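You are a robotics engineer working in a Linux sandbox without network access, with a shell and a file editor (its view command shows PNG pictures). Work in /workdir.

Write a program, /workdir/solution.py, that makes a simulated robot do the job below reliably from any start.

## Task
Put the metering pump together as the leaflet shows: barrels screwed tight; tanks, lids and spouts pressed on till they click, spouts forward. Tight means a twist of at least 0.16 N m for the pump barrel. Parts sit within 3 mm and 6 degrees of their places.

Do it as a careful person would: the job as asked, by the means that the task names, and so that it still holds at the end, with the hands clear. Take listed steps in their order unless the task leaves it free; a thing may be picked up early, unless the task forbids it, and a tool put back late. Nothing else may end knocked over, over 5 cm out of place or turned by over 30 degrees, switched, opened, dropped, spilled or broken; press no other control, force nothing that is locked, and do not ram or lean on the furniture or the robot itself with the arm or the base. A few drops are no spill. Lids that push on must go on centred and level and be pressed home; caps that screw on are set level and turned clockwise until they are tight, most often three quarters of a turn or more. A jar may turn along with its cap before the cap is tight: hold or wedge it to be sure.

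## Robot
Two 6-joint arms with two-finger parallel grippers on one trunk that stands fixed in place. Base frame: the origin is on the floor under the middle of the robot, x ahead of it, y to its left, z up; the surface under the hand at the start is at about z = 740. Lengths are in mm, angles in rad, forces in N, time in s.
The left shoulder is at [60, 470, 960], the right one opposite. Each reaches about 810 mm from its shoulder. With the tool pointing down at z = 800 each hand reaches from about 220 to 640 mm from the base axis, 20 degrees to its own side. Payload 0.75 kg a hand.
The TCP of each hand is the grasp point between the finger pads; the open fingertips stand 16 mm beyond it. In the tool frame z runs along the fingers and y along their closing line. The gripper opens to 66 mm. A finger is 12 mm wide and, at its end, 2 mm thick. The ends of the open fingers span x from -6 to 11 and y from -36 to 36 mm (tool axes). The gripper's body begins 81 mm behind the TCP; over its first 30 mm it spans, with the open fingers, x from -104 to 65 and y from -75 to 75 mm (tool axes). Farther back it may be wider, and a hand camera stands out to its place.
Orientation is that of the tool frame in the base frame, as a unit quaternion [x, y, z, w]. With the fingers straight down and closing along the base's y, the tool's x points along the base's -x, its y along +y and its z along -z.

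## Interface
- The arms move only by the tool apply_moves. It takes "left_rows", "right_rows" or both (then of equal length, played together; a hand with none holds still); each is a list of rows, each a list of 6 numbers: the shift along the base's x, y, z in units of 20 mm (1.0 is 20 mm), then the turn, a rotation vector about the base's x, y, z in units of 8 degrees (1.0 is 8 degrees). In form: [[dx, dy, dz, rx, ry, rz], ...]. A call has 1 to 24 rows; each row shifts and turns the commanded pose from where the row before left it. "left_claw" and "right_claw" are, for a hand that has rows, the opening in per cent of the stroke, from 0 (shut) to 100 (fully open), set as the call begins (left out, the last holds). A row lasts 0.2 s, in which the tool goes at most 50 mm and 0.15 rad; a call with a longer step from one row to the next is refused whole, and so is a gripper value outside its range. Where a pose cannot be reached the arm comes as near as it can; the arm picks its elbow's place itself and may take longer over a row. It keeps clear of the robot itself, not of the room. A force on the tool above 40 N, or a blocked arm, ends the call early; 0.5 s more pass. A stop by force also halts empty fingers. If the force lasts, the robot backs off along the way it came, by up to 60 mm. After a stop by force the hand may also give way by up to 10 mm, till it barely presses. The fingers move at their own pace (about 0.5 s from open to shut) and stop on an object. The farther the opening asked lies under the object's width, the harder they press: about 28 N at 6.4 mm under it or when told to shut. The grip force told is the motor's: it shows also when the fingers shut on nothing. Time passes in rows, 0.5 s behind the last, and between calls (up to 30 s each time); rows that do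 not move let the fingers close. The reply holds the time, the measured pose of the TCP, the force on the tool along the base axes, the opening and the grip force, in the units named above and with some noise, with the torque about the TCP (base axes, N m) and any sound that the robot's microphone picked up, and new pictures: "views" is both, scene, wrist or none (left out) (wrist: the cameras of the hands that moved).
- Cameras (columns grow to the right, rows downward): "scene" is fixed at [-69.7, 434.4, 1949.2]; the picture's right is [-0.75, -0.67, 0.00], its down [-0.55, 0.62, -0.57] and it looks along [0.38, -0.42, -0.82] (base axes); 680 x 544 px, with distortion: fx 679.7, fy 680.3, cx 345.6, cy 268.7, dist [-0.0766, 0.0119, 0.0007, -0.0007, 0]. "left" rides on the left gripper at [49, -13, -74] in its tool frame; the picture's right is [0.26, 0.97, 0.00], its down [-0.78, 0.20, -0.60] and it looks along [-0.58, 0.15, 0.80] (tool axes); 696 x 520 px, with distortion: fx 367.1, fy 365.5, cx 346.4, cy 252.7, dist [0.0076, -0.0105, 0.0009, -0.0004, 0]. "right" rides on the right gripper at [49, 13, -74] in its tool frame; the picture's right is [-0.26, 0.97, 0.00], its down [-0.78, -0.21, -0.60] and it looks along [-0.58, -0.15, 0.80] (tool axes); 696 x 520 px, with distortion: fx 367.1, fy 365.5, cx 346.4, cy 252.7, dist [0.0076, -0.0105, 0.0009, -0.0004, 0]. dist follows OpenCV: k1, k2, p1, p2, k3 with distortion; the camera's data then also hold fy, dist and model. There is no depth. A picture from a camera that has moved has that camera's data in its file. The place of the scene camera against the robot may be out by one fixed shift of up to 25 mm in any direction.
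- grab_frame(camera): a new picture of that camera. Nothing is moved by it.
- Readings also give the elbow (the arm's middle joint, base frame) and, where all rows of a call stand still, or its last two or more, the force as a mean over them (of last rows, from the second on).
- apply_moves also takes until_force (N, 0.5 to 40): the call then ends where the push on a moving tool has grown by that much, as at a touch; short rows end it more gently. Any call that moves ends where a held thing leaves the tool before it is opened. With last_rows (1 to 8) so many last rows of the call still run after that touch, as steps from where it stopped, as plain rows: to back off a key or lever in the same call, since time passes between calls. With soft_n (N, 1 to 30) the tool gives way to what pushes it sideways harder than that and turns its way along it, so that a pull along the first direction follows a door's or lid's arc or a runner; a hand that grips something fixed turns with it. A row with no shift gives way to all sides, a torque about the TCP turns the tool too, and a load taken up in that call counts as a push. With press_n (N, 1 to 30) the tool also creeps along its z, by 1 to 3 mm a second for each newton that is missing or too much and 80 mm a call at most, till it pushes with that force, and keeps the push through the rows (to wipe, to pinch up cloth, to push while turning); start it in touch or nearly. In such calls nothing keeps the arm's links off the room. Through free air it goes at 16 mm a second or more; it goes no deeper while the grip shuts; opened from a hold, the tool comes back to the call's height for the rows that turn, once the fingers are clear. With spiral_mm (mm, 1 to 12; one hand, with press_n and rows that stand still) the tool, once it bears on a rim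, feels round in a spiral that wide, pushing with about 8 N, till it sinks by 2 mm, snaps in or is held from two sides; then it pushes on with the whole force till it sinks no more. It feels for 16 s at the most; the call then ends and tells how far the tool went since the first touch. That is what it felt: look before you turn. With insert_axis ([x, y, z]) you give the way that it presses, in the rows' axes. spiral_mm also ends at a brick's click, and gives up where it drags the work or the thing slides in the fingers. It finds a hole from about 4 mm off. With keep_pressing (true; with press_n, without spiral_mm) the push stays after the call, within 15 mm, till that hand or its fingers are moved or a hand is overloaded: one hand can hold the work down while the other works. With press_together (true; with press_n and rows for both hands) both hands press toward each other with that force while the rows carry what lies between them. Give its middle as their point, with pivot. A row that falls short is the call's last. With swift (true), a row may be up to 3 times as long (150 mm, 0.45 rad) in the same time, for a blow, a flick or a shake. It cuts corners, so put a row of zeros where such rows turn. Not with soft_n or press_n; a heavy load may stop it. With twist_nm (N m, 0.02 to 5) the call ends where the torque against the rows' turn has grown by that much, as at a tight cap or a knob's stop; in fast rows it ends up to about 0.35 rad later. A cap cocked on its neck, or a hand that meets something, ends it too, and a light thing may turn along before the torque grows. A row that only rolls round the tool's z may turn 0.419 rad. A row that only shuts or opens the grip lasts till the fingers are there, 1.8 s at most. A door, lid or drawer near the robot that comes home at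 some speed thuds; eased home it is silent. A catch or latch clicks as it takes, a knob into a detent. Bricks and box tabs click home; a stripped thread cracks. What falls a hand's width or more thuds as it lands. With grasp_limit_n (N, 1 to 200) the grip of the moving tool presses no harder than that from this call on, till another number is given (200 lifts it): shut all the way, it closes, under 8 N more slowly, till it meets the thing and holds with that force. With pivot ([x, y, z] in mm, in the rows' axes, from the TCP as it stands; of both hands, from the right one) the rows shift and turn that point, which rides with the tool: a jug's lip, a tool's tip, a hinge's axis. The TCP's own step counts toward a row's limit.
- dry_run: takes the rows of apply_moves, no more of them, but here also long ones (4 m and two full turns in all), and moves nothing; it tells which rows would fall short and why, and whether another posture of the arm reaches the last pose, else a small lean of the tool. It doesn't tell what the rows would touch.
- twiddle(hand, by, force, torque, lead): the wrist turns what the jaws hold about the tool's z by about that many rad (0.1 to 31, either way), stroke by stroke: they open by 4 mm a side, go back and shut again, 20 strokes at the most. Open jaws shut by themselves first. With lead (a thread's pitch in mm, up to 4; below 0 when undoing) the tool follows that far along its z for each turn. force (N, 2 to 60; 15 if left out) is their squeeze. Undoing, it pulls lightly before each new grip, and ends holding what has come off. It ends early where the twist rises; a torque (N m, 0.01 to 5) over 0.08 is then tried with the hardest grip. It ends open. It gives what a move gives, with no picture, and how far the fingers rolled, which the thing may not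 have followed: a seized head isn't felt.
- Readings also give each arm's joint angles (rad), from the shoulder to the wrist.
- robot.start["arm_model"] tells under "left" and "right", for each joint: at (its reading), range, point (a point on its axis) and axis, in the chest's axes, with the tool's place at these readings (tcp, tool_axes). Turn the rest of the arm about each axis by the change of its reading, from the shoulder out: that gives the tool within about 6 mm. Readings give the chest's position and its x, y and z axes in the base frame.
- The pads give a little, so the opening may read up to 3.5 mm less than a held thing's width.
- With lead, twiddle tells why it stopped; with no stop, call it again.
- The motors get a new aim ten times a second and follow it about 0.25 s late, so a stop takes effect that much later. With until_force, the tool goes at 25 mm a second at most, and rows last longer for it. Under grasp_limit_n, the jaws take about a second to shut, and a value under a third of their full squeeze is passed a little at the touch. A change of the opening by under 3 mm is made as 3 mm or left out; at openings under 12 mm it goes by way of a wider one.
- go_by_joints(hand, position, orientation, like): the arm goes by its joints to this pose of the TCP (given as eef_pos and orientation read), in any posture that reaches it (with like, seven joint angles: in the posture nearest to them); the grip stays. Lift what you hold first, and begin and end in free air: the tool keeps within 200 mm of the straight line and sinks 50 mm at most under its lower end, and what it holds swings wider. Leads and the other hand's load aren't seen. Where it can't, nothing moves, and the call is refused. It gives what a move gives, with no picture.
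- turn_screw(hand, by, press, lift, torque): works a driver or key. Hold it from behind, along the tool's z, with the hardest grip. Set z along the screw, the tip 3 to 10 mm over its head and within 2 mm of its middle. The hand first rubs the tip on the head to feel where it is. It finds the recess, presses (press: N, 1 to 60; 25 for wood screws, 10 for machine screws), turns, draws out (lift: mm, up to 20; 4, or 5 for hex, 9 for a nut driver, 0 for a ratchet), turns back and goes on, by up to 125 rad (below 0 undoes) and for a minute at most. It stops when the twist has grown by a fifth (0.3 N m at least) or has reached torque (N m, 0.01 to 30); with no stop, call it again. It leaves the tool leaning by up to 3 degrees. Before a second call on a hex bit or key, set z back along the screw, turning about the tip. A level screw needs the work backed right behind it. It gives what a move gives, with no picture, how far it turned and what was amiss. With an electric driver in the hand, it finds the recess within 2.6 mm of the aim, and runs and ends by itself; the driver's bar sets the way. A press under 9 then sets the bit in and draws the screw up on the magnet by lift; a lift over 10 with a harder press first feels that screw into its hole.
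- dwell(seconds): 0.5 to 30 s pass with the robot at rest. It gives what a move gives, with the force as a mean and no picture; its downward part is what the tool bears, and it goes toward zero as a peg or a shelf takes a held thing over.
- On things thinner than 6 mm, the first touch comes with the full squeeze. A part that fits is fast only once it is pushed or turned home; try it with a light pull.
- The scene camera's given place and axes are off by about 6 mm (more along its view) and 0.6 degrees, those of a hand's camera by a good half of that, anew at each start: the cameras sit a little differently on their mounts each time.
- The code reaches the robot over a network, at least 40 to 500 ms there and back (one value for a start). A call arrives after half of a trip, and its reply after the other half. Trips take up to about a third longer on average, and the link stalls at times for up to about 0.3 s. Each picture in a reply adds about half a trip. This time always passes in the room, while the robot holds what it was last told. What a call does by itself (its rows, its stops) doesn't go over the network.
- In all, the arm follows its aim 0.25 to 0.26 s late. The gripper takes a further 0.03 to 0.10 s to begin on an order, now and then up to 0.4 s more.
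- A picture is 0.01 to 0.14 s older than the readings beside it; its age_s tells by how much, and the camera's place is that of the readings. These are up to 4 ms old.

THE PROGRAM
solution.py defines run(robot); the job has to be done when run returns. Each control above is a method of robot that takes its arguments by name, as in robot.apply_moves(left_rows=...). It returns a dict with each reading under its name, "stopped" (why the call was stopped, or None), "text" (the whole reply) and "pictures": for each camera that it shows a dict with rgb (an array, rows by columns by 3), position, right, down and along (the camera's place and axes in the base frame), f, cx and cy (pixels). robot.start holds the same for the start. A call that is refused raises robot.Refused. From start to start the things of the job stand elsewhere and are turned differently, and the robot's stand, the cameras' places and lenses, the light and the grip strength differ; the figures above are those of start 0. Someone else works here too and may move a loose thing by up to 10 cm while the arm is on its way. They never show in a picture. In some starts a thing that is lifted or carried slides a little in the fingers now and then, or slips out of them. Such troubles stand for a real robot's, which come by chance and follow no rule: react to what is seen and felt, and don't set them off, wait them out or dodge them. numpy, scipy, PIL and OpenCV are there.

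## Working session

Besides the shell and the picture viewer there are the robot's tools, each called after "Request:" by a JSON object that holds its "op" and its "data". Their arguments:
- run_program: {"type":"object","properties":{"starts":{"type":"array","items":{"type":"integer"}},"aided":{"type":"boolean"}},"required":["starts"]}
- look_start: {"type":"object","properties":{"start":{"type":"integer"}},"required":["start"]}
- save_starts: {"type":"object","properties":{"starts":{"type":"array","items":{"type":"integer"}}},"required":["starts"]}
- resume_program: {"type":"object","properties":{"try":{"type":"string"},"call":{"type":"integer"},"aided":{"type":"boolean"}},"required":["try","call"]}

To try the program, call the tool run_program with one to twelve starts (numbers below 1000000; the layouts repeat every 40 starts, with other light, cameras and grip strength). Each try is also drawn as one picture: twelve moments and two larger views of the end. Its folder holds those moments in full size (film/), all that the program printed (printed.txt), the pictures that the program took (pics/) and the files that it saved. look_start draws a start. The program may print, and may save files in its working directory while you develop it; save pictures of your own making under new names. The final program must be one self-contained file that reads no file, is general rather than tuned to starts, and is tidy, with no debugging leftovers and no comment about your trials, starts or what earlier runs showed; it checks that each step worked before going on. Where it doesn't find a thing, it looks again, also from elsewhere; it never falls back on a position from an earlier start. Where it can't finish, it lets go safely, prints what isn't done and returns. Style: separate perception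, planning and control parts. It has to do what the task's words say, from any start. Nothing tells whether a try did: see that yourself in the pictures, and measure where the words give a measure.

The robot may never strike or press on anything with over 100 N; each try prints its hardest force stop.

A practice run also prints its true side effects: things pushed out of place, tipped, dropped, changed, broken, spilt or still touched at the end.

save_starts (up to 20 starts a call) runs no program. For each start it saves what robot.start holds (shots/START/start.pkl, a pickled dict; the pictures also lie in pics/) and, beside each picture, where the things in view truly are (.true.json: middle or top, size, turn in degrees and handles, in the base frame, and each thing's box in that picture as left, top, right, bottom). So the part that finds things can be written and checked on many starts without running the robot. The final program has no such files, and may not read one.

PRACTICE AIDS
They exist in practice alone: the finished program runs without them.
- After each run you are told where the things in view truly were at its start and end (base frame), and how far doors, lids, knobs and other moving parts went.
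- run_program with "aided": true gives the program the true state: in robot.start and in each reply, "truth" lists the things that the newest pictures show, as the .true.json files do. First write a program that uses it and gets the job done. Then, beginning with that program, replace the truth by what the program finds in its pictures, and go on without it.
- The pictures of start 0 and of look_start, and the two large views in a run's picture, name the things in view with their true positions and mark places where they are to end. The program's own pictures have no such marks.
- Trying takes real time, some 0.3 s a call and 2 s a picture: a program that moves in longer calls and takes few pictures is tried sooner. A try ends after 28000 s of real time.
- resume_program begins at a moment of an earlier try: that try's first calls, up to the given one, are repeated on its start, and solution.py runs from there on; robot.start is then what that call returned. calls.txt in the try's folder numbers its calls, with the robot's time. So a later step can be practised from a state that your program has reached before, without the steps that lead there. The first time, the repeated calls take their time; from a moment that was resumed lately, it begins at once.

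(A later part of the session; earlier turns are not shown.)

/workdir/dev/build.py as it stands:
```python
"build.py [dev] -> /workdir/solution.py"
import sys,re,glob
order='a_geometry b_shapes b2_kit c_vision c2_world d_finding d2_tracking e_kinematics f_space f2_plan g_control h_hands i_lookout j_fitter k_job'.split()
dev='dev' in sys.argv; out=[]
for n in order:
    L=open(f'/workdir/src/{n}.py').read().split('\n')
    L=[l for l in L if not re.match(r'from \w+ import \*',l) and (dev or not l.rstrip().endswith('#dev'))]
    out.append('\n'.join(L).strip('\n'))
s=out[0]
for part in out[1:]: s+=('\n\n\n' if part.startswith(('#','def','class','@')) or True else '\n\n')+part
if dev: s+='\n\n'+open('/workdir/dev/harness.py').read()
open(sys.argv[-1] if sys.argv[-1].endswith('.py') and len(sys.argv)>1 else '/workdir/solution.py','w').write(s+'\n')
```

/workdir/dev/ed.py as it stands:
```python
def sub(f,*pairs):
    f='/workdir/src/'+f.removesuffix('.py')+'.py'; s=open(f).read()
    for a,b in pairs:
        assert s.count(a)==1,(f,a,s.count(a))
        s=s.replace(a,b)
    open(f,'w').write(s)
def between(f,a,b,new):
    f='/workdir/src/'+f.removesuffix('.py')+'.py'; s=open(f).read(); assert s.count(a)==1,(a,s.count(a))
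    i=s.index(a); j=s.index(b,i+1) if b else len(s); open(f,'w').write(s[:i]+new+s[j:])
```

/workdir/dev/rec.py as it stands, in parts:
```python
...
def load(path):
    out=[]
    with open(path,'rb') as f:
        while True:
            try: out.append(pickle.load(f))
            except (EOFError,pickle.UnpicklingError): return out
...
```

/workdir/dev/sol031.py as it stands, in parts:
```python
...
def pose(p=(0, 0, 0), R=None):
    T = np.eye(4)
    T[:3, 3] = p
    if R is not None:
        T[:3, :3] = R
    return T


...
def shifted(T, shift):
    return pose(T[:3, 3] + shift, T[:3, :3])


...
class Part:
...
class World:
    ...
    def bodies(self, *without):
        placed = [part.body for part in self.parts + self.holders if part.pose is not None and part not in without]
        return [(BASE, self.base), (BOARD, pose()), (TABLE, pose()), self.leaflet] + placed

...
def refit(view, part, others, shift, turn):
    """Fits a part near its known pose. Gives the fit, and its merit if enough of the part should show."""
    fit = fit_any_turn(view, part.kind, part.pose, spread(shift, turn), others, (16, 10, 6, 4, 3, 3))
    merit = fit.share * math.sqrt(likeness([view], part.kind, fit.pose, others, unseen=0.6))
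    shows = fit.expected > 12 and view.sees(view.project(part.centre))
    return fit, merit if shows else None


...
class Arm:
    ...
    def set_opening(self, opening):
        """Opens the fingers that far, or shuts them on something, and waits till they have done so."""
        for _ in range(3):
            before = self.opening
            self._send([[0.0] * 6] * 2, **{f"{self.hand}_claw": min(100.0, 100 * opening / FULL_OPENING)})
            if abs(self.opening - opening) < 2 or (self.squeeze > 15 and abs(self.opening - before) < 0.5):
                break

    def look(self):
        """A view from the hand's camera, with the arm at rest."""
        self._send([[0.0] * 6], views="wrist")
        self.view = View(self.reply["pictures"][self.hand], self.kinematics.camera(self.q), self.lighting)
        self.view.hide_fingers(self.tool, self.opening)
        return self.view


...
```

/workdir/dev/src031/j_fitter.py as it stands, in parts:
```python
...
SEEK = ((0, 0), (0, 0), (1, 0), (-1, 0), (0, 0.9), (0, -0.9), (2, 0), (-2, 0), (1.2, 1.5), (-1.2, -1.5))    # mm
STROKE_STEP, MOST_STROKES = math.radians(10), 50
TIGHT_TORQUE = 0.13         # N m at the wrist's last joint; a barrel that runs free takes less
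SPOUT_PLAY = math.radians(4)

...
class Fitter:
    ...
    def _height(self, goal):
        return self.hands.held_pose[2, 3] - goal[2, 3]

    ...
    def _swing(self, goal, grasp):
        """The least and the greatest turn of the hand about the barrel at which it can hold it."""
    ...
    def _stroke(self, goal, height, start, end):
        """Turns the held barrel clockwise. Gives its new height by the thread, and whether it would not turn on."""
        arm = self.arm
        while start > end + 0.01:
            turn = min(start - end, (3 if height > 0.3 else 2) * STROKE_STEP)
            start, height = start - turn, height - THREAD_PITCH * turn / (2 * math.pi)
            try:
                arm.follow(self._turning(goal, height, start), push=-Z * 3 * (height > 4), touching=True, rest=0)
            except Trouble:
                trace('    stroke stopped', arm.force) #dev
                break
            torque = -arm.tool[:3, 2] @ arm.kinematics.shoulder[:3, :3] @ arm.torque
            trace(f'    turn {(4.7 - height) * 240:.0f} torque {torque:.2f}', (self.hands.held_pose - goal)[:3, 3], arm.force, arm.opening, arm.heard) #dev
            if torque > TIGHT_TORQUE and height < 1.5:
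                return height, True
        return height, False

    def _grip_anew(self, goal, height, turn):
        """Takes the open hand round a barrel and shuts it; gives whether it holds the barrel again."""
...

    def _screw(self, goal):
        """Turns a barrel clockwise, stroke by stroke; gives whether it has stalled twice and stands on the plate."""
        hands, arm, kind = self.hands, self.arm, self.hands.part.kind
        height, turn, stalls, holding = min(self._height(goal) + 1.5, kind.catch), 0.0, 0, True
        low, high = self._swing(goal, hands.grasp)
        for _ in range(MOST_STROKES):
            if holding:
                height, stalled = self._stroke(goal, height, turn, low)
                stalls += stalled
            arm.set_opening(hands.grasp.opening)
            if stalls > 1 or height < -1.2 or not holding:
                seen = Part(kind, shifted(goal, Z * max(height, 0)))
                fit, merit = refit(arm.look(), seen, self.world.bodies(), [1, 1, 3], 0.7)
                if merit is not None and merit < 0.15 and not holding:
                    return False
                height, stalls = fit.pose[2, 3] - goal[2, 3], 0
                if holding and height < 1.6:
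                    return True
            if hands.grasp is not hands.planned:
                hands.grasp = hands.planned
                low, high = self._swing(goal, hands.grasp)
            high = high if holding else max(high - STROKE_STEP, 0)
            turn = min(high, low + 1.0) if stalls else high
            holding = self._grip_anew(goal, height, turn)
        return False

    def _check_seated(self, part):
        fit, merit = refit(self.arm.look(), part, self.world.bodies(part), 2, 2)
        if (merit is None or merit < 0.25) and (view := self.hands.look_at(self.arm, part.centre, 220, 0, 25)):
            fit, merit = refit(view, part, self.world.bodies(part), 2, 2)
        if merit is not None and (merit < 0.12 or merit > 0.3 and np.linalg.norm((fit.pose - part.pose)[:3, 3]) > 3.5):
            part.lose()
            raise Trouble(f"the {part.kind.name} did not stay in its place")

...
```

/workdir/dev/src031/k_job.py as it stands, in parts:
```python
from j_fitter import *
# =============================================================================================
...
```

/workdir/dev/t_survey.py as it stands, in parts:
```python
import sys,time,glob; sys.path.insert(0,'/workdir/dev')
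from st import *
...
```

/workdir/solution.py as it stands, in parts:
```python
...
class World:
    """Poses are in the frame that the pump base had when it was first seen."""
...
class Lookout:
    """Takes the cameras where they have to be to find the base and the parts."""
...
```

View /tmp/m.png

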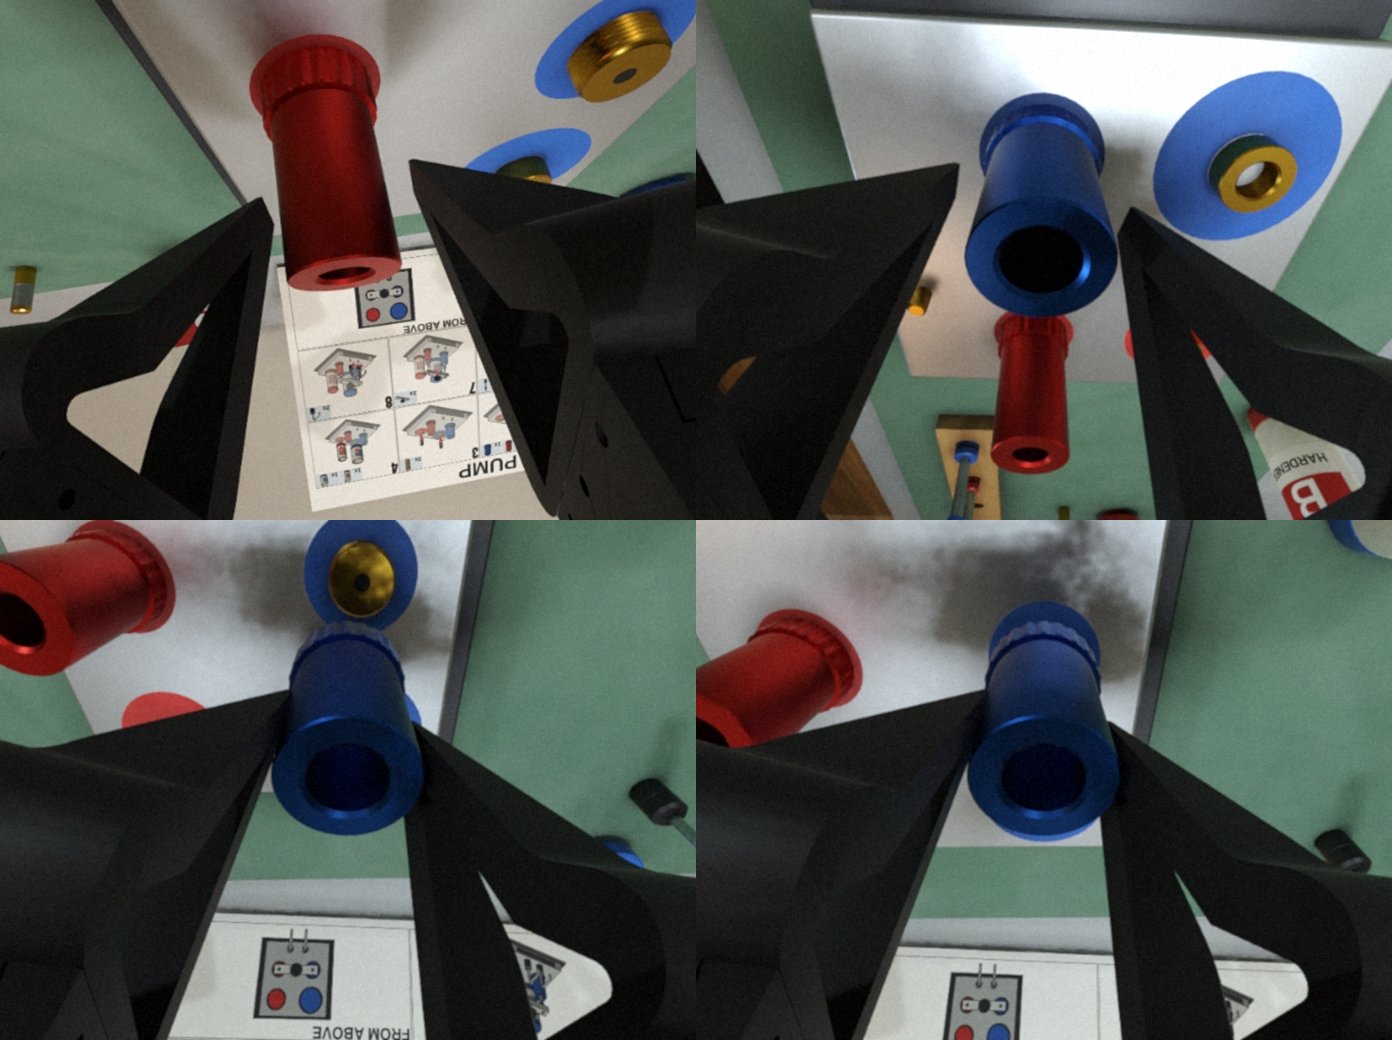

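```bash
cd /workdir; cat > /tmp/e.py <<'E'
import sys; sys.path.insert(0,'/workdir/dev')
from ed import *
sub('j_fitter',
("""STROKE_STEP, MOST_STROKES = math.radians(10), 50
TIGHT_TORQUE = 0.13         # N m at the wrist's last joint; a barrel that runs free takes less
""","""STROKE_STEP, MOST_STROKES = math.radians(10), 60
STALL_TORQUE = 0.13         # N m at the wrist's last joint that end a stroke
TIGHT_TORQUE = 0.2          # the same as a mean over some strokes, which the joint's friction does not reach
"""),
('''        """Turns the held barrel clockwise. Gives its new height by the thread, and whether it would not turn on."""
        arm = self.arm
''','''        """Turns the held barrel clockwise till it resists. Gives its new height by the thread, and the last torque."""
        arm, torque = self.arm, 0.0
'''),
("""            if torque > TIGHT_TORQUE and height < 1.5:
                return height, True
        return height, False
""","""            if torque > STALL_TORQUE and height < 1:
                break
        return height, torque
"""))
between('j_fitter','    def _screw(self, goal):','    def _check_seated','''    def _screw(self, goal):
        """Turns a barrel clockwise, stroke by stroke, and on beyond the end of its thread, where the fingers slip.

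        It is turned on the longer, the less it is felt to resist. Gives whether it then stands on the plate.
        """
        hands, arm, kind = self.hands, self.arm, self.hands.part.kind
        height, turn, torques, holding = min(self._height(goal) + 1.5, kind.catch), 0.0, [], True
        low, high = self._swing(goal, hands.grasp)
        for _ in range(MOST_STROKES):
            if holding:
                height, torque = self._stroke(goal, height, turn, low)
                torques.append(torque)
            arm.set_opening(hands.grasp.opening)
            if height < 1: arm.look() #dev
            tight = holding and height < (-0.3 if np.mean(torques[-4:]) > TIGHT_TORQUE else -1.5)
            if tight or not holding:
                seen = Part(kind, shifted(goal, Z * max(height, 0)))
                fit, merit = refit(arm.look(), seen, self.world.bodies(), [1, 1, 3], 0.7)
                if merit is not None and merit < 0.15 and not holding:
                    return False
                if fit.pose[2, 3] > seen.pose[2, 3] + 1.6:
                    height = fit.pose[2, 3] - goal[2, 3]
                elif tight:
                    return True
            if hands.grasp is not hands.planned:
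                hands.grasp = hands.planned
                low, high = self._swing(goal, hands.grasp)
            high = high if holding else max(high - STROKE_STEP, 0)
            turn = min(high, low + 1.0) if height < 0.3 else high
            holding = self._grip_anew(goal, height, turn)
        return False

''')
E
cat dev/ed.py; python /tmp/e.py; sed -n '/def _stroke/,/def _check_seated/p' src/j_fitter.py; cat dev/rec.py
```

```text
def sub(f,*pairs):
    f='/workdir/src/'+f.removesuffix('.py')+'.py'; s=open(f).read()
    for a,b in pairs:
        assert s.count(a)==1,(f,a,s.count(a))
        s=s.replace(a,b)
    open(f,'w').write(s)
def between(f,a,b,new):
    f='/workdir/src/'+f.removesuffix('.py')+'.py'; s=open(f).read(); assert s.count(a)==1,(a,s.count(a))
    i=s.index(a); j=s.index(b,i+1) if b else len(s); open(f,'w').write(s[:i]+new+s[j:])
    def _stroke(self, goal, height, start, end):
        """Turns the held barrel clockwise till it resists. Gives its new height by the thread, and the last torque."""
        arm, torque = self.arm, 0.0
        while start > end + 0.01:
            turn = min(start - end, (3 if height > 0.3 else 2) * STROKE_STEP)
            start, height = start - turn, height - THREAD_PITCH * turn / (2 * math.pi)
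            try:
                arm.follow(self._turning(goal, height, start), push=-Z * 3 * (height > 4), touching=True, rest=0)
            except Trouble:
                trace('    stroke stopped', arm.force) #dev
                break
            torque = -arm.tool[:3, 2] @ arm.kinematics.shoulder[:3, :3] @ arm.torque
            trace(f'    turn {(4.7 - height) * 240:.0f} torque {torque:.2f}', (self.hands.held_pose - goal)[:3, 3], arm.force, arm.opening, arm.heard) #dev
            if torque > STALL_TORQUE and height < 1:
                break
        return height, torque

    def _grip_anew(self, goal, height, turn):
        """Takes the open hand round a barrel and shuts it; gives whether it holds the barrel again."""
        arm, grasp = self.arm, self.hands.grasp
        try:
            way = self._turning(goal, height, turn)
            arm.follow(way)
            tool = arm.kinematics.tool(way[-1])
            if np.linalg.norm((tool - arm.tool)[:3, 3]) > 2.2:
                arm.settle(tool, grasp.pads, 1.5)
            trace('    regrip', difference(arm.tool, tool) * [1, 1, 1, 57, 57, 57]) #dev
            arm.set_opening(0)
        except Trouble:
            trace('    regrip stopped', arm.force) #dev
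            return False
        return abs(arm.opening - grasp.width) < 4

    def _screw(self, goal):
        """Turns a barrel clockwise, stroke by stroke, and on beyond the end of its thread, where the fingers slip.

        It is turned on the longer, the less it is felt to resist. Gives whether it then stands on the plate.
        """
        hands, arm, kind = self.hands, self.arm, self.hands.part.kind
        height, turn, torques, holding = min(self._height(goal) + 1.5, kind.catch), 0.0, [], True
        low, high = self._swing(goal, hands.grasp)
        for _ in range(MOST_STROKES):
            if holding:
                height, torque = self._stroke(goal, height, turn, low)
                torques.append(torque)
            arm.set_opening(hands.grasp.opening)
            if height < 1: arm.look() #dev
            tight = holding and height < (-0.3 if np.mean(torques[-4:]) > TIGHT_TORQUE else -1.5)
            if tight or not holding:
                seen = Part(kind, shifted(goal, Z * max(height, 0)))
                fit, merit = refit(arm.look(), seen, self.world.bodies(), [1, 1, 3], 0.7)
                if merit is not None and merit < 0.15 and not holding:
                    return False
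                if fit.pose[2, 3] > seen.pose[2, 3] + 1.6:
                    height = fit.pose[2, 3] - goal[2, 3]
                elif tight:
                    return True
            if hands.grasp is not hands.planned:
                hands.grasp = hands.planned
                low, high = self._swing(goal, hands.grasp)
            high = high if holding else max(high - STROKE_STEP, 0)
            turn = min(high, low + 1.0) if height < 0.3 else high
            holding = self._grip_anew(goal, height, turn)
        return False

    def _check_seated(self, part):
"dev only: records calls and views"
import sys,pickle,time,cv2,numpy as np
sys.path.insert(0,'/workdir/src')
np.set_printoptions(precision=2,suppress=True,linewidth=200)
class Recorder:
    def __init__(s,robot): s.robot=robot; s.Refused=robot.Refused; s.truth=robot.start.get('truth'); s.start=robot.start; s.f=open('calls.pkl','wb'); s.n=0; s.t=0; s.seen={}; s.log=None; s.B=None; s.dump('start',{},robot.start)
    def dump(s,name,kw,r):
        d=dict(r); d['pictures']={c:{**p,'rgb':cv2.imencode('.png',np.ascontiguousarray(p['rgb']))[1]} for c,p in r.get('pictures',{}).items()}
        pickle.dump((name,kw,d),s.f); s.f.flush(); s.n+=1
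        s.t=r.get('t',s.t)
        if r.get('truth') and d['pictures']:
            s.truth=r['truth']
            for t in s.truth:
                if t['name']=='pump base' and s.B is None: s.B=np.r_[t['centre'][:2],750]; pickle.dump(s.B,open('B.pkl','wb'))
            new=[]
            for t in s.truth:
                if not all(k in t for k in ('size','tilt','foot_top_z','yaw')): continue
                key=(t['name'],t['size'][0]); c=np.array(t['centre'],float); old=s.seen.setdefault(key,[])
                if not any(np.abs(c-o).max()<1.5 and abs(t['tilt']-tl)<2 for o,tl in old[-6:]):
                    old.append((c,t['tilt']))
                    if s.B is not None and s.n>40: new.append(f"{t['name']} {(c-s.B).astype(int).tolist()} foot {t['foot_top_z'][0]-750} tilt {t['tilt']} yaw {t['yaw']:.0f}")
            if new and s.log: s.log('      TRUTH','; '.join(new))
    def __getattr__(s,name):
        def call(**kw):
            r=getattr(s.robot,name)(**kw); s.dump(name,kw,r); return r
        return call
def load(path):
    out=[]
    with open(path,'rb') as f:
        while True:
            try: out.append(pickle.load(f))
            except (EOFError,pickle.UnpicklingError): return out
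def decode(d):
    return {**d,'pictures':{c:{**p,'rgb':cv2.imdecode(p['rgb'],1)} for c,p in d['pictures'].items()}}
class Replay:
    class Refused(Exception): pass
    class End(BaseException): pass
    def __init__(s,run): s.calls=load(f'/workdir/runs/{run}/calls.pkl'); s.start=decode(s.calls[0][2]); s.n=1; s.truth=s.start.get('truth')
    def __getattr__(s,name):
        def call(**kw):
            if s.n>=len(s.calls): raise s.End()
            n,k,d=s.calls[s.n]; s.n+=1
            if n!=name or set(k)!=set(kw): print('DIVERGED at',s.n-1,n,list(k),name,list(kw)); raise s.End()
            if d.get('truth'): s.truth=d['truth']
            return decode(d)
        return call
```

```bash
cd /workdir; cat > /tmp/str.py <<'E'
import sys,glob,re,pickle; sys.path.insert(0,'/workdir/dev')
from rec import *
import numpy as np
for d in sorted(glob.glob('/workdir/runs/029*')+glob.glob('/workdir/runs/030*')):
    L=open(d+'/log.txt').read(); m=re.search(r'\[(\d+)\] ===== \w+ lid -?1',L)
    if not m: continue
    n0=int(m[1]); B=np.array(pickle.load(open(d+'/B.pkl','rb'))); C=load(d+'/calls.pkl'); last={}
    for n,c in enumerate(C):
        for t in (c[2].get('truth') or []) if isinstance(c[2],dict) else []:
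            if t['name']=='strainer':
                p=np.array(t['centre'])-B; last[np.sign(p[1])]=(n,p.astype(int).tolist(),t['tilt'])
    print(d.split('/')[-1],'lids from',n0,list(last.values()),flush=True)
E
timeout 550 python /tmp/str.py
```

```text
029_start17 lids from 564 [(1156, [52, -45, 47], 0), (1156, [52, 45, 47], 0)]
029_start18 lids from 641 [(1470, [53, -45, 47], 0), (1470, [53, 45, 47], 0)]
029_start24 lids from 645 [(528, [52, -45, 47], 0), (1087, [52, 45, 47], 0)]
029_start33 lids from 713 [(1247, [52, -45, 47], 0), (1247, [52, 45, 47], 0)]
029_start38 lids from 588 [(1079, [52, -45, 47], 0), (550, [52, 45, 47], 0)]
029_start5 lids from 624 [(1339, [52, -45, 47], 0), (1339, [52, 45, 47], 0)]
029_start6 lids from 747 [(1328, [53, -45, 47], 0), (1328, [53, 45, 47], 0)]
030_start41 lids from 595 [(1313, [52, -45, 47], 0), (1313, [52, 45, 47], 0)]
030_start42 lids from 531 [(1106, [52, -45, 47], 0), (634, [52, 45, 47], 0)]
030_start44 lids from 887 [(2963, [53, -45, 47], 0), (2963, [53, 45, 47], 0)]
030_start47 lids from 934 [(598, [52, -45, 47], 0), (2904, [53, 45, 47], 0)]
030_start48 lids from 791 [(1295, [54, -45, 47], 0), (1295, [54, 45, 47], 0), (497, [-116, 0, 28], 0)]
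030_start49 lids from 655 [(1008, [52, -45, 47], 0), (1008, [52, 44, 47], 0)]
030_start55 lids from 534 [(1195, [52, -45, 47], 0), (1195, [53, 45, 47], 0)]
```

```bash
cd /workdir; cat >> dev/harness.py <<'E'
if os.path.exists('/workdir/dev/only.txt'):
    _open,_fam=World.open_steps,open('/workdir/dev/only.txt').read().split()
    World.open_steps=lambda s:[st for st in _open(s) if st[0][0].family in _fam]
    Lookout.check_pump=lambda s:None
E
echo barrel > dev/only.txt; python dev/build.py dev; python -c "
import runpy; runpy.run_path('solution.py')"
```

```text
(no output)
```

Request:
{"op": "run_program", "data": {"starts": [48,104,45,57,62,49,66,50,44,60,53,78], "aided": true}}

```text
start 48: the program ran to its end; ended at 1282 s after 623 calls; force stops 0; side effects: none; picture: runs/032_start48/film.png
truly, at the start (base frame, mm): strainer middle [586.0, -241.0, 767.0], turned -167.0 degrees; piston middle [520.0, -250.0, 795.0], turned 90.0 degrees; strainer middle [657.0, -402.0, 767.0], turned -49.0 degrees; piston middle [520.0, -310.0, 795.0], turned 90.0 degrees; yoke middle [734.0, 344.0, 770.0], turned 167.0 degrees; resin tank middle [543.0, 153.0, 797.0], turned -144.0 degrees; tank lid middle [604.0, 247.0, 759.0], turned -127.0 degrees; pump barrel middle [725.0, 147.0, 779.0], turned 52.0 degrees; spout middle [768.0, 217.0, 785.0], turned 100.0 degrees; hardener tank middle [609.0, -309.0, 797.0], turned 36.0 degrees; tank lid middle [581.0, -386.0, 759.0], turned 171.0 degrees; pump barrel middle [772.0, -303.0, 779.0], turned -44.0 degrees; spout middle [594.0, 328.0, 785.0], turned -120.0 degrees; pump base middle [585.0, -50.0, 770.0], turned -90.0 degrees; green carrying board middle [620.0, -50.0, 751.0], turned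 -90.0 degrees
truly, at the end (base frame, mm): strainer middle [586.0, -241.0, 767.0], turned -167.0 degrees; piston middle [520.0, -250.0, 795.0], turned 90.0 degrees; strainer middle [657.0, -402.0, 767.0], turned -49.0 degrees; piston middle [520.0, -310.0, 795.0], turned 90.0 degrees; yoke middle [734.0, 344.0, 770.0], turned 167.0 degrees; resin tank middle [543.0, 153.0, 797.0], turned -144.0 degrees; tank lid middle [604.0, 247.0, 759.0], turned -127.0 degrees; pump barrel middle [564.0, -2.0, 809.0], turned 85.0 degrees; spout middle [768.0, 217.0, 785.0], turned 100.0 degrees; hardener tank middle [609.0, -309.0, 797.0], turned 36.0 degrees; tank lid middle [581.0, -386.0, 759.0], turned 171.0 degrees; pump barrel middle [563.0, -92.0, 809.0], turned 30.0 degrees; spout middle [594.0, 328.0, 785.0], turned -120.0 degrees
The metering pump is assembled.

start 104: the program ran to its end; ended at 815 s after 397 calls; force stops 0; side effects: none; picture: runs/032_start104/film.png
truly, at the start (base frame, mm): strainer middle [408.0, -206.0, 767.0], turned 75.0 degrees; piston middle [320.0, -50.0, 795.0], turned 90.0 degrees; strainer middle [529.0, -128.0, 767.0], turned 7.0 degrees; piston middle [320.0, -110.0, 795.0], turned 90.0 degrees; yoke middle [531.0, 541.0, 770.0], turned 21.0 degrees; resin tank middle [306.0, 325.0, 797.0], turned -97.0 degrees; tank lid middle [571.0, 375.0, 759.0], turned 70.0 degrees; pump barrel middle [381.0, 331.0, 779.0], turned -10.0 degrees; spout middle [479.0, 378.0, 785.0], turned -74.0 degrees; hardener tank middle [552.0, -7.0, 797.0], turned -120.0 degrees; tank lid middle [468.0, -224.0, 759.0], turned -59.0 degrees; pump barrel middle [422.0, -82.0, 779.0], turned 126.0 degrees; spout middle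 [426.0, 454.0, 785.0], turned 79.0 degrees; pump base middle [385.0, 150.0, 770.0], turned -90.0 degrees; green carrying board middle [420.0, 150.0, 751.0], turned -90.0 degrees; pump leaflet middle [754.0, 235.0, 873.0], turned -96.0 degrees
truly, at the end (base frame, mm): strainer middle [408.0, -206.0, 767.0], turned 74.0 degrees; piston middle [320.0, -50.0, 795.0], turned 90.0 degrees; strainer middle [529.0, -128.0, 767.0], turned 7.0 degrees; piston middle [320.0, -110.0, 795.0], turned 90.0 degrees; yoke middle [531.0, 541.0, 770.0], turned 21.0 degrees; resin tank middle [306.0, 325.0, 797.0], turned -97.0 degrees; tank lid middle [571.0, 375.0, 759.0], turned 70.0 degrees; pump barrel middle [367.0, 195.0, 809.0], turned -10.0 degrees; spout middle [479.0, 378.0, 785.0], turned -74.0 degrees; hardener tank middle [552.0, -7.0, 797.0], turned -120.0 degrees; tank lid middle [468.0, -224.0, 759.0], turned -59.0 degrees; pump barrel middle [367.0, 105.0, 809.0], turned -129.0 degrees; spout middle [426.0, 454.0, 785.0], turned 79.0 degrees
The metering pump is assembled.

start 45: the program ran to its end; ended at 929 s after 413 calls; force stops 0; side effects: none; picture: runs/032_start45/film.png
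truly, at the start (base frame, mm): strainer middle [395.0, -67.0, 767.0], turned -76.0 degrees; piston middle [320.0, -50.0, 795.0], turned 90.0 degrees; strainer middle [457.0, -234.0, 767.0], turned -53.0 degrees; piston middle [320.0, -110.0, 795.0], turned 90.0 degrees; yoke middle [452.0, 451.0, 770.0], turned -19.0 degrees; resin tank middle [559.0, 363.0, 797.0], turned -156.0 degrees; tank lid middle [563.0, 480.0, 759.0], turned -4.0 degrees; pump barrel middle [416.0, 327.0, 779.0], turned 138.0 degrees; spout middle [346.0, 531.0, 785.0], turned -113.0 degrees; hardener tank middle [399.0, -179.0, 797.0], turned -55.0 degrees; tank lid middle [542.0, -205.0, 759.0], turned -85.0 degrees; pump barrel middle [382.0, -105.0, 779.0], turned -4.0 degrees; spout middle [341.0, 380.0, 785.0], turned -40.0 degrees; pump base middle [385.0, 150.0, 770.0], turned -90.0 degrees; green carrying board middle [420.0, 150.0, 751.0], turned -90.0 degrees; pump leaflet middle [714.0, 63.0, 873.0], turned -88.0 degrees
truly, at the end (base frame, mm): strainer middle [395.0, -67.0, 767.0], turned -76.0 degrees; piston middle [320.0, -50.0, 795.0], turned 90.0 degrees; strainer middle [457.0, -234.0, 767.0], turned -54.0 degrees; piston middle [320.0, -110.0, 795.0], turned 90.0 degrees; yoke middle [452.0, 451.0, 770.0], turned -19.0 degrees; resin tank middle [559.0, 363.0, 797.0], turned -156.0 degrees; tank lid middle [563.0, 480.0, 759.0], turned -4.0 degrees; pump barrel middle [367.0, 195.0, 809.0], turned 138.0 degrees; spout middle [346.0, 531.0, 785.0], turned -113.0 degrees; hardener tank middle [399.0, -179.0, 797.0], turned -55.0 degrees; tank lid middle [542.0, -205.0, 759.0], turned -85.0 degrees; pump barrel middle [367.0, 105.0, 809.0], turned 146.0 degrees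; spout middle [341.0, 380.0, 785.0], turned -40.0 degrees
The metering pump is assembled.

start 57: the program ran to its end; ended at 844 s after 398 calls; force stops 0; side effects: none; picture: runs/032_start57/film.png
truly, at the start (base frame, mm): strainer middle [563.0, -354.0, 767.0], turned -1.0 degrees; piston middle [320.0, -350.0, 795.0], turned 90.0 degrees; strainer middle [453.0, -290.0, 767.0], turned 176.0 degrees; piston middle [320.0, -410.0, 795.0], turned 90.0 degrees; yoke middle [539.0, 145.0, 770.0], turned -177.0 degrees; resin tank middle [551.0, 59.0, 797.0], turned -5.0 degrees; tank lid middle [500.0, 222.0, 759.0], turned 30.0 degrees; pump barrel middle [324.0, 32.0, 779.0], turned 34.0 degrees; spout middle [423.0, 131.0, 785.0], turned 5.0 degrees; hardener tank middle [487.0, -500.0, 797.0], turned 158.0 degrees; tank lid middle [401.0, -433.0, 759.0], turned 61.0 degrees; pump barrel middle [487.0, -436.0, 779.0], turned -123.0 degrees; spout middle [360.0, 149.0, 785.0], turned 155.0 degrees; pump base middle [385.0, -150.0, 770.0], turned -90.0 degrees; green carrying board middle [420.0, -150.0, 751.0], turned -90.0 degrees; pump leaflet middle [727.0, -72.0, 873.0], turned -95.0 degrees
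truly, at the end (base frame, mm): strainer middle [563.0, -354.0, 767.0], turned -1.0 degrees; piston middle [320.0, -350.0, 795.0], turned 90.0 degrees; piston middle [320.0, -410.0, 795.0], turned 90.0 degrees; yoke middle [539.0, 145.0, 770.0], turned -177.0 degrees; resin tank middle [551.0, 59.0, 797.0], turned -5.0 degrees; tank lid middle [500.0, 222.0, 759.0], turned 30.0 degrees; pump barrel middle [367.0, -105.0, 809.0], turned 50.0 degrees; spout middle [423.0, 131.0, 785.0], turned 5.0 degrees; hardener tank middle [487.0, -500.0, 797.0], turned 158.0 degrees; tank lid middle [401.0, -433.0, 759.0], turned 61.0 degrees; pump barrel middle [367.0, -195.0, 809.0], turned -138.0 degrees; spout middle [360.0, 149.0, 785.0], turned 155.0 degrees; teal t-shirt middle [657.0, 518.0, 786.0], its own corners (two of the hem, then the upper outer ends) [[662.0, 546.0, 786.0], [564.0, 508.0, 741.0], [640.0, 544.0, 741.0], [730.0, 399.0, 741.0]], the middle of its top edge [645.0, 489.0, 747.0], 12% lying open
The metering pump is assembled.

start 62: the program ran to its end; ended at 1136 s after 495 calls; force stops 2, the hardest at 40 N; side effects: none; picture: runs/032_start62/film.png
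truly, at the start (base frame, mm): strainer middle [511.0, -198.0, 767.0], turned 121.0 degrees; piston middle [470.0, -250.0, 795.0], turned 90.0 degrees; strainer middle [538.0, -241.0, 767.0], turned -63.0 degrees; piston middle [470.0, -310.0, 795.0], turned 90.0 degrees; yoke middle [658.0, 248.0, 770.0], turned 30.0 degrees; resin tank middle [696.0, 154.0, 797.0], turned -20.0 degrees; tank lid middle [465.0, 191.0, 759.0], turned 0.0 degrees; pump barrel middle [591.0, 138.0, 779.0], turned -60.0 degrees; spout middle [539.0, 337.0, 785.0], turned -127.0 degrees; hardener tank middle [614.0, -226.0, 797.0], turned 159.0 degrees; tank lid middle [720.0, -304.0, 759.0], turned -90.0 degrees; pump barrel middle [596.0, -310.0, 779.0], turned -59.0 degrees; spout middle [547.0, 242.0, 785.0], turned 164.0 degrees; pump base middle [535.0, -50.0, 770.0], turned -90.0 degrees; green carrying board middle [570.0, -50.0, 751.0], turned -90.0 degrees
truly, at the end (base frame, mm): strainer middle [511.0, -198.0, 767.0], turned 121.0 degrees; piston middle [470.0, -250.0, 795.0], turned 90.0 degrees; strainer middle [538.0, -241.0, 767.0], turned -63.0 degrees; piston middle [470.0, -310.0, 795.0], turned 90.0 degrees; yoke middle [658.0, 248.0, 770.0], turned 30.0 degrees; resin tank middle [696.0, 154.0, 797.0], turned -20.0 degrees; tank lid middle [465.0, 191.0, 759.0], turned 0.0 degrees; pump barrel middle [516.0, -4.0, 809.0], turned -75.0 degrees; spout middle [539.0, 337.0, 785.0], turned -127.0 degrees; hardener tank middle [614.0, -226.0, 797.0], turned 159.0 degrees; tank lid middle [720.0, -304.0, 759.0], turned -90.0 degrees; pump barrel middle [516.0, -94.0, 809.0], turned -30.0 degrees; spout middle [547.0, 242.0, 785.0], turned 164.0 degrees
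Setback: the red barrel has slid in the fingers.
Setback: the right arm was stopped (stopped in row 6 (right hand): the held thing left the tool; the commanded pose is now the measured one).
Setback: the red barrel slipped out of the fingers.
The metering pump is assembled.

start 49: the program ran to its end; ended at 882 s after 418 calls; force stops 0; side effects: none; picture: runs/032_start49/film.png
truly, at the start (base frame, mm): strainer middle [493.0, -216.0, 767.0], turned -179.0 degrees; piston middle [470.0, -250.0, 795.0], turned 90.0 degrees; strainer middle [504.0, -397.0, 767.0], turned -29.0 degrees; piston middle [470.0, -310.0, 795.0], turned 90.0 degrees; yoke middle [579.0, 312.0, 770.0], turned -84.0 degrees; resin tank middle [681.0, 122.0, 797.0], turned -21.0 degrees; tank lid middle [707.0, 323.0, 759.0], turned -11.0 degrees; pump barrel middle [514.0, 122.0, 779.0], turned 59.0 degrees; spout middle [464.0, 320.0, 785.0], turned -90.0 degrees; hardener tank middle [593.0, -313.0, 797.0], turned 175.0 degrees; tank lid middle [630.0, -382.0, 759.0], turned 176.0 degrees; pump barrel middle [715.0, -389.0, 779.0], turned -172.0 degrees; spout middle [511.0, 246.0, 785.0], turned -172.0 degrees; pump base middle [535.0, -50.0, 770.0], turned -90.0 degrees; green carrying board middle [570.0, -50.0, 751.0], turned -90.0 degrees
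truly, at the end (base frame, mm): strainer middle [493.0, -216.0, 767.0], turned -179.0 degrees; piston middle [470.0, -250.0, 795.0], turned 90.0 degrees; strainer middle [504.0, -397.0, 767.0], turned -29.0 degrees; piston middle [470.0, -310.0, 795.0], turned 90.0 degrees; yoke middle [579.0, 312.0, 770.0], turned -84.0 degrees; resin tank middle [681.0, 122.0, 797.0], turned -21.0 degrees; tank lid middle [707.0, 323.0, 759.0], turned -11.0 degrees; pump barrel middle [515.0, -3.0, 809.0], turned 43.0 degrees; hardener tank middle [593.0, -313.0, 797.0], turned 175.0 degrees; tank lid middle [630.0, -382.0, 759.0], turned 176.0 degrees; pump barrel middle [515.0, -93.0, 809.0], turned -82.0 degrees
The metering pump is assembled.

start 66: the program ran to its end; ended at 1233 s after 641 calls; force stops 2, the hardest at 40 N; side effects: none; picture: runs/032_start66/film.png
truly, at the start (base frame, mm): strainer middle [490.0, -145.0, 767.0], turned 25.0 degrees; piston middle [370.0, -100.0, 795.0], turned 90.0 degrees; strainer middle [475.0, -287.0, 767.0], turned -123.0 degrees; piston middle [370.0, -160.0, 795.0], turned 90.0 degrees; yoke middle [513.0, 400.0, 770.0], turned 175.0 degrees; resin tank middle [507.0, 283.0, 797.0], turned 111.0 degrees; tank lid middle [619.0, 435.0, 759.0], turned -82.0 degrees; pump barrel middle [690.0, 287.0, 757.0], turned 89.0 degrees; spout middle [502.0, 501.0, 785.0], turned -112.0 degrees; hardener tank middle [426.0, -275.0, 797.0], turned -177.0 degrees; tank lid middle [512.0, -230.0, 759.0], turned -152.0 degrees; pump barrel middle [518.0, -53.0, 779.0], turned 120.0 degrees; spout middle [390.0, 416.0, 785.0], turned 48.0 degrees; pump base middle [435.0, 100.0, 770.0], turned -90.0 degrees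; green carrying board middle [470.0, 100.0, 751.0], turned -90.0 degrees
truly, at the end (base frame, mm): strainer middle [490.0, -145.0, 767.0], turned 25.0 degrees; strainer middle [475.0, -287.0, 767.0], turned -123.0 degrees; yoke middle [513.0, 400.0, 770.0], turned 175.0 degrees; tank lid middle [619.0, 435.0, 759.0], turned -82.0 degrees; pump barrel middle [417.0, 146.0, 809.0], turned 40.0 degrees; spout middle [502.0, 501.0, 785.0], turned -112.0 degrees; hardener tank middle [426.0, -275.0, 797.0], turned -177.0 degrees; tank lid middle [512.0, -230.0, 759.0], turned -152.0 degrees; pump barrel middle [417.0, 56.0, 809.0], turned 150.0 degrees; spout middle [390.0, 416.0, 785.0], turned 48.0 degrees
The metering pump is assembled.

start 50: the program ran to its end; ended at 1188 s after 526 calls; force stops 0; side effects: none; picture: runs/032_start50/film.png
truly, at the start (base frame, mm): strainer middle [421.0, -465.0, 767.0], turned -1.0 degrees; piston middle [370.0, -300.0, 795.0], turned 90.0 degrees; strainer middle [497.0, -380.0, 767.0], turned -77.0 degrees; piston middle [370.0, -360.0, 795.0], turned 90.0 degrees; yoke middle [477.0, 200.0, 770.0], turned 101.0 degrees; resin tank middle [632.0, 92.0, 797.0], turned 140.0 degrees; tank lid middle [591.0, 240.0, 759.0], turned -9.0 degrees; pump barrel middle [354.0, 77.0, 779.0], turned -168.0 degrees; spout middle [381.0, 269.0, 785.0], turned -63.0 degrees; hardener tank middle [718.0, -420.0, 762.0], turned 93.0 degrees; tank lid middle [490.0, -264.0, 759.0], turned 62.0 degrees; pump barrel middle [680.0, -267.0, 755.0], turned -85.0 degrees; spout middle [386.0, 135.0, 785.0], turned -74.0 degrees; pump base middle [435.0, -100.0, 770.0], turned -90.0 degrees; green carrying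 board middle [470.0, -100.0, 751.0], turned -90.0 degrees
truly, at the end (base frame, mm): strainer middle [421.0, -465.0, 767.0], turned -1.0 degrees; piston middle [370.0, -300.0, 795.0], turned 90.0 degrees; strainer middle [497.0, -380.0, 767.0], turned -77.0 degrees; piston middle [370.0, -360.0, 795.0], turned 90.0 degrees; yoke middle [477.0, 200.0, 770.0], turned 101.0 degrees; resin tank middle [632.0, 92.0, 797.0], turned 140.0 degrees; tank lid middle [591.0, 240.0, 759.0], turned -9.0 degrees; pump barrel middle [417.0, -55.0, 809.0], turned -149.0 degrees; spout middle [381.0, 269.0, 785.0], turned -63.0 degrees; hardener tank middle [718.0, -420.0, 762.0], turned 93.0 degrees; tank lid middle [490.0, -264.0, 759.0], turned 62.0 degrees; pump barrel middle [417.0, -145.0, 809.0], turned -13.0 degrees; spout middle [386.0, 135.0, 785.0], turned -74.0 degrees
Setback: the blue barrel is no longer where it was.
The metering pump is assembled.

start 44: the program ran to its end; ended at 1124 s after 550 calls; force stops 0; side effects: none; picture: runs/032_start44/film.png
truly, at the start (base frame, mm): strainer middle [555.0, -265.0, 767.0], turned 143.0 degrees; piston middle [370.0, -100.0, 795.0], turned 90.0 degrees; strainer middle [594.0, -256.0, 767.0], turned 145.0 degrees; piston middle [370.0, -160.0, 795.0], turned 90.0 degrees; yoke middle [529.0, 481.0, 770.0], turned -48.0 degrees; resin tank middle [400.0, 273.0, 797.0], turned -27.0 degrees; tank lid middle [557.0, 346.0, 759.0], turned 78.0 degrees; pump barrel middle [686.0, 292.0, 757.0], turned 85.0 degrees; spout middle [396.0, 494.0, 785.0], turned -108.0 degrees; hardener tank middle [615.0, -63.0, 797.0], turned -28.0 degrees; tank lid middle [649.0, -199.0, 756.0],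 turned 131.0 degrees; pump barrel middle [563.0, -202.0, 779.0], turned 71.0 degrees; spout middle [440.0, 345.0, 785.0], turned 98.0 degrees; pump base middle [435.0, 100.0, 770.0], turned -90.0 degrees; green carrying board middle [470.0, 100.0, 751.0], turned -90.0 degrees
truly, at the end (base frame, mm): strainer middle [555.0, -265.0, 767.0], turned 142.0 degrees; strainer middle [594.0, -256.0, 767.0], turned 145.0 degrees; yoke middle [529.0, 481.0, 770.0], turned -48.0 degrees; resin tank middle [400.0, 273.0, 797.0], turned -27.0 degrees; tank lid middle [557.0, 346.0, 759.0], turned 78.0 degrees; pump barrel middle [415.0, 146.0, 809.0], turned -150.0 degrees; spout middle [396.0, 493.0, 785.0], turned -108.0 degrees; hardener tank middle [615.0, -63.0, 797.0], turned -28.0 degrees; tank lid middle [649.0, -199.0, 756.0], turned 131.0 degrees; pump barrel middle [416.0, 56.0, 809.0], turned 131.0 degrees; spout middle [440.0, 345.0, 785.0], turned 98.0 degrees
Setback: the blue barrel has slid in the fingers.
The metering pump is assembled.

start 60: the program ran to its end; ended at 830 s after 411 calls; force stops 0; side effects: none; picture: runs/032_start60/film.png
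truly, at the start (base frame, mm): strainer middle [600.0, -399.0, 767.0], turned -77.0 degrees; piston middle [420.0, -250.0, 795.0], turned 90.0 degrees; strainer middle [527.0, -419.0, 767.0], turned -85.0 degrees; piston middle [420.0, -310.0, 795.0], turned 90.0 degrees; yoke middle [513.0, 235.0, 770.0], turned 102.0 degrees; resin tank middle [624.0, 131.0, 797.0], turned -137.0 degrees; tank lid middle [670.0, 272.0, 759.0], turned -7.0 degrees; pump barrel middle [484.0, -194.0, 779.0], turned 0.0 degrees; spout middle [405.0, 325.0, 785.0], turned -155.0 degrees; hardener tank middle [620.0, -213.0, 797.0], turned -175.0 degrees; tank lid middle [539.0, -259.0, 759.0], turned 80.0 degrees; pump barrel middle [478.0, -413.0, 779.0], turned -115.0 degrees; spout middle [563.0, 346.0, 785.0], turned 135.0 degrees; pump base middle [485.0, -50.0, 770.0], turned -90.0 degrees; green carrying board middle [520.0, -50.0, 751.0], turned -90.0 degrees
truly, at the end (base frame, mm): strainer middle [600.0, -399.0, 767.0], turned -77.0 degrees; piston middle [420.0, -250.0, 795.0], turned 90.0 degrees; strainer middle [527.0, -419.0, 767.0], turned -85.0 degrees; piston middle [420.0, -310.0, 795.0], turned 90.0 degrees; yoke middle [513.0, 235.0, 770.0], turned 102.0 degrees; resin tank middle [624.0, 131.0, 797.0], turned -137.0 degrees; tank lid middle [670.0, 272.0, 759.0], turned -7.0 degrees; pump barrel middle [467.0, -5.0, 809.0], turned 75.0 degrees; spout middle [405.0, 325.0, 785.0], turned -155.0 degrees; hardener tank middle [620.0, -213.0, 797.0], turned -175.0 degrees; tank lid middle [539.0, -259.0, 759.0], turned 80.0 degrees; pump barrel middle [467.0, -95.0, 809.0], turned -54.0 degrees; spout middle [563.0, 346.0, 785.0], turned 135.0 degrees
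The metering pump is assembled.

start 53: the program ran to its end; ended at 1163 s after 517 calls; force stops 0; side effects: none; picture: runs/032_start53/film.png
truly, at the start (base frame, mm): strainer middle [401.0, -189.0, 767.0], turned -15.0 degrees; piston middle [370.0, -200.0, 795.0], turned 90.0 degrees; strainer middle [526.0, -208.0, 767.0], turned 12.0 degrees; piston middle [370.0, -260.0, 795.0], turned 90.0 degrees; yoke middle [470.0, 330.0, 770.0], turned -90.0 degrees; resin tank middle [626.0, 197.0, 797.0], turned -123.0 degrees; tank lid middle [577.0, 345.0, 759.0], turned 157.0 degrees; pump barrel middle [490.0, 195.0, 779.0], turned 117.0 degrees; spout middle [378.0, 324.0, 785.0], turned 116.0 degrees; hardener tank middle [632.0, -357.0, 797.0], turned 91.0 degrees; tank lid middle [579.0, -130.0, 759.0], turned -110.0 degrees; pump barrel middle [688.0, -195.0, 755.0], turned -92.0 degrees; spout middle [369.0, 210.0, 785.0], turned 22.0 degrees; pump base middle [435.0, 0.0, 770.0], turned -90.0 degrees; green carrying board middle [470.0, 0.0, 751.0], turned -90.0 degrees; pump leaflet middle [801.0, 100.0, 873.0], turned -87.0 degrees
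truly, at the end (base frame, mm): strainer middle [401.0, -189.0, 767.0], turned -15.0 degrees; piston middle [370.0, -200.0, 795.0], turned 90.0 degrees; strainer middle [526.0, -208.0, 767.0], turned 12.0 degrees; piston middle [370.0, -260.0, 795.0], turned 90.0 degrees; yoke middle [470.0, 330.0, 770.0], turned -90.0 degrees; resin tank middle [626.0, 197.0, 797.0], turned -123.0 degrees; tank lid middle [577.0, 345.0, 759.0], turned 157.0 degrees; pump barrel middle [417.0, 45.0, 809.0], turned 117.0 degrees; spout middle [378.0, 324.0, 785.0], turned 116.0 degrees; hardener tank middle [632.0, -357.0, 797.0], turned 91.0 degrees; tank lid middle [579.0, -130.0, 759.0], turned -110.0 degrees; pump barrel middle [417.0, -45.0, 809.0], turned 86.0 degrees; spout middle [369.0, 210.0, 785.0], turned 22.0 degrees
The metering pump is assembled.

start 78: the program ran to its end; ended at 1039 s after 550 calls; force stops 0; side effects: none; picture: runs/032_start78/film.png
truly, at the start (base frame, mm): strainer middle [647.0, -315.0, 757.0], turned -63.0 degrees; piston middle [370.0, -300.0, 795.0], turned 90.0 degrees; strainer middle [389.0, -265.0, 767.0], turned -164.0 degrees; piston middle [370.0, -360.0, 795.0], turned 90.0 degrees; yoke middle [470.0, 230.0, 770.0], turned -90.0 degrees; resin tank middle [560.0, 110.0, 797.0], turned -90.0 degrees; tank lid middle [597.0, 240.0, 759.0], turned -179.0 degrees; pump barrel middle [465.0, 100.0, 779.0], turned 90.0 degrees; spout middle [509.0, 127.0, 785.0], turned 0.0 degrees; hardener tank middle [578.0, -282.0, 797.0], turned -121.0 degrees; tank lid middle [479.0, -354.0, 759.0], turned 3.0 degrees; pump barrel middle [689.0, -334.0, 755.0], turned -95.0 degrees; spout middle [569.0, 168.0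, 785.0], turned 80.0 degrees; pump base middle [435.0, -100.0, 770.0], turned -90.0 degrees; green carrying board middle [470.0, -100.0, 751.0], turned -90.0 degrees
truly, at the end (base frame, mm): strainer middle [647.0, -315.0, 757.0], turned -63.0 degrees; piston middle [370.0, -300.0, 795.0], turned 90.0 degrees; strainer middle [389.0, -265.0, 767.0], turned -164.0 degrees; piston middle [370.0, -360.0, 795.0], turned 90.0 degrees; yoke middle [470.0, 230.0, 770.0], turned -90.0 degrees; resin tank middle [544.0, 53.0, 797.0], turned -88.0 degrees; tank lid middle [597.0, 240.0, 759.0], turned -179.0 degrees; pump barrel middle [417.0, -55.0, 809.0], turned 75.0 degrees; spout middle [509.0, 127.0, 785.0], turned 0.0 degrees; hardener tank middle [578.0, -282.0, 797.0], turned -121.0 degrees; tank lid middle [479.0, -354.0, 759.0], turned 3.0 degrees; pump barrel middle [417.0, -145.0, 809.0], turned 24.0 degrees; spout middle [569.0, 168.0, 785.0], turned 80.0 degrees
Setback: the resin tank is no longer where it was.
The metering pump is assembled.
```

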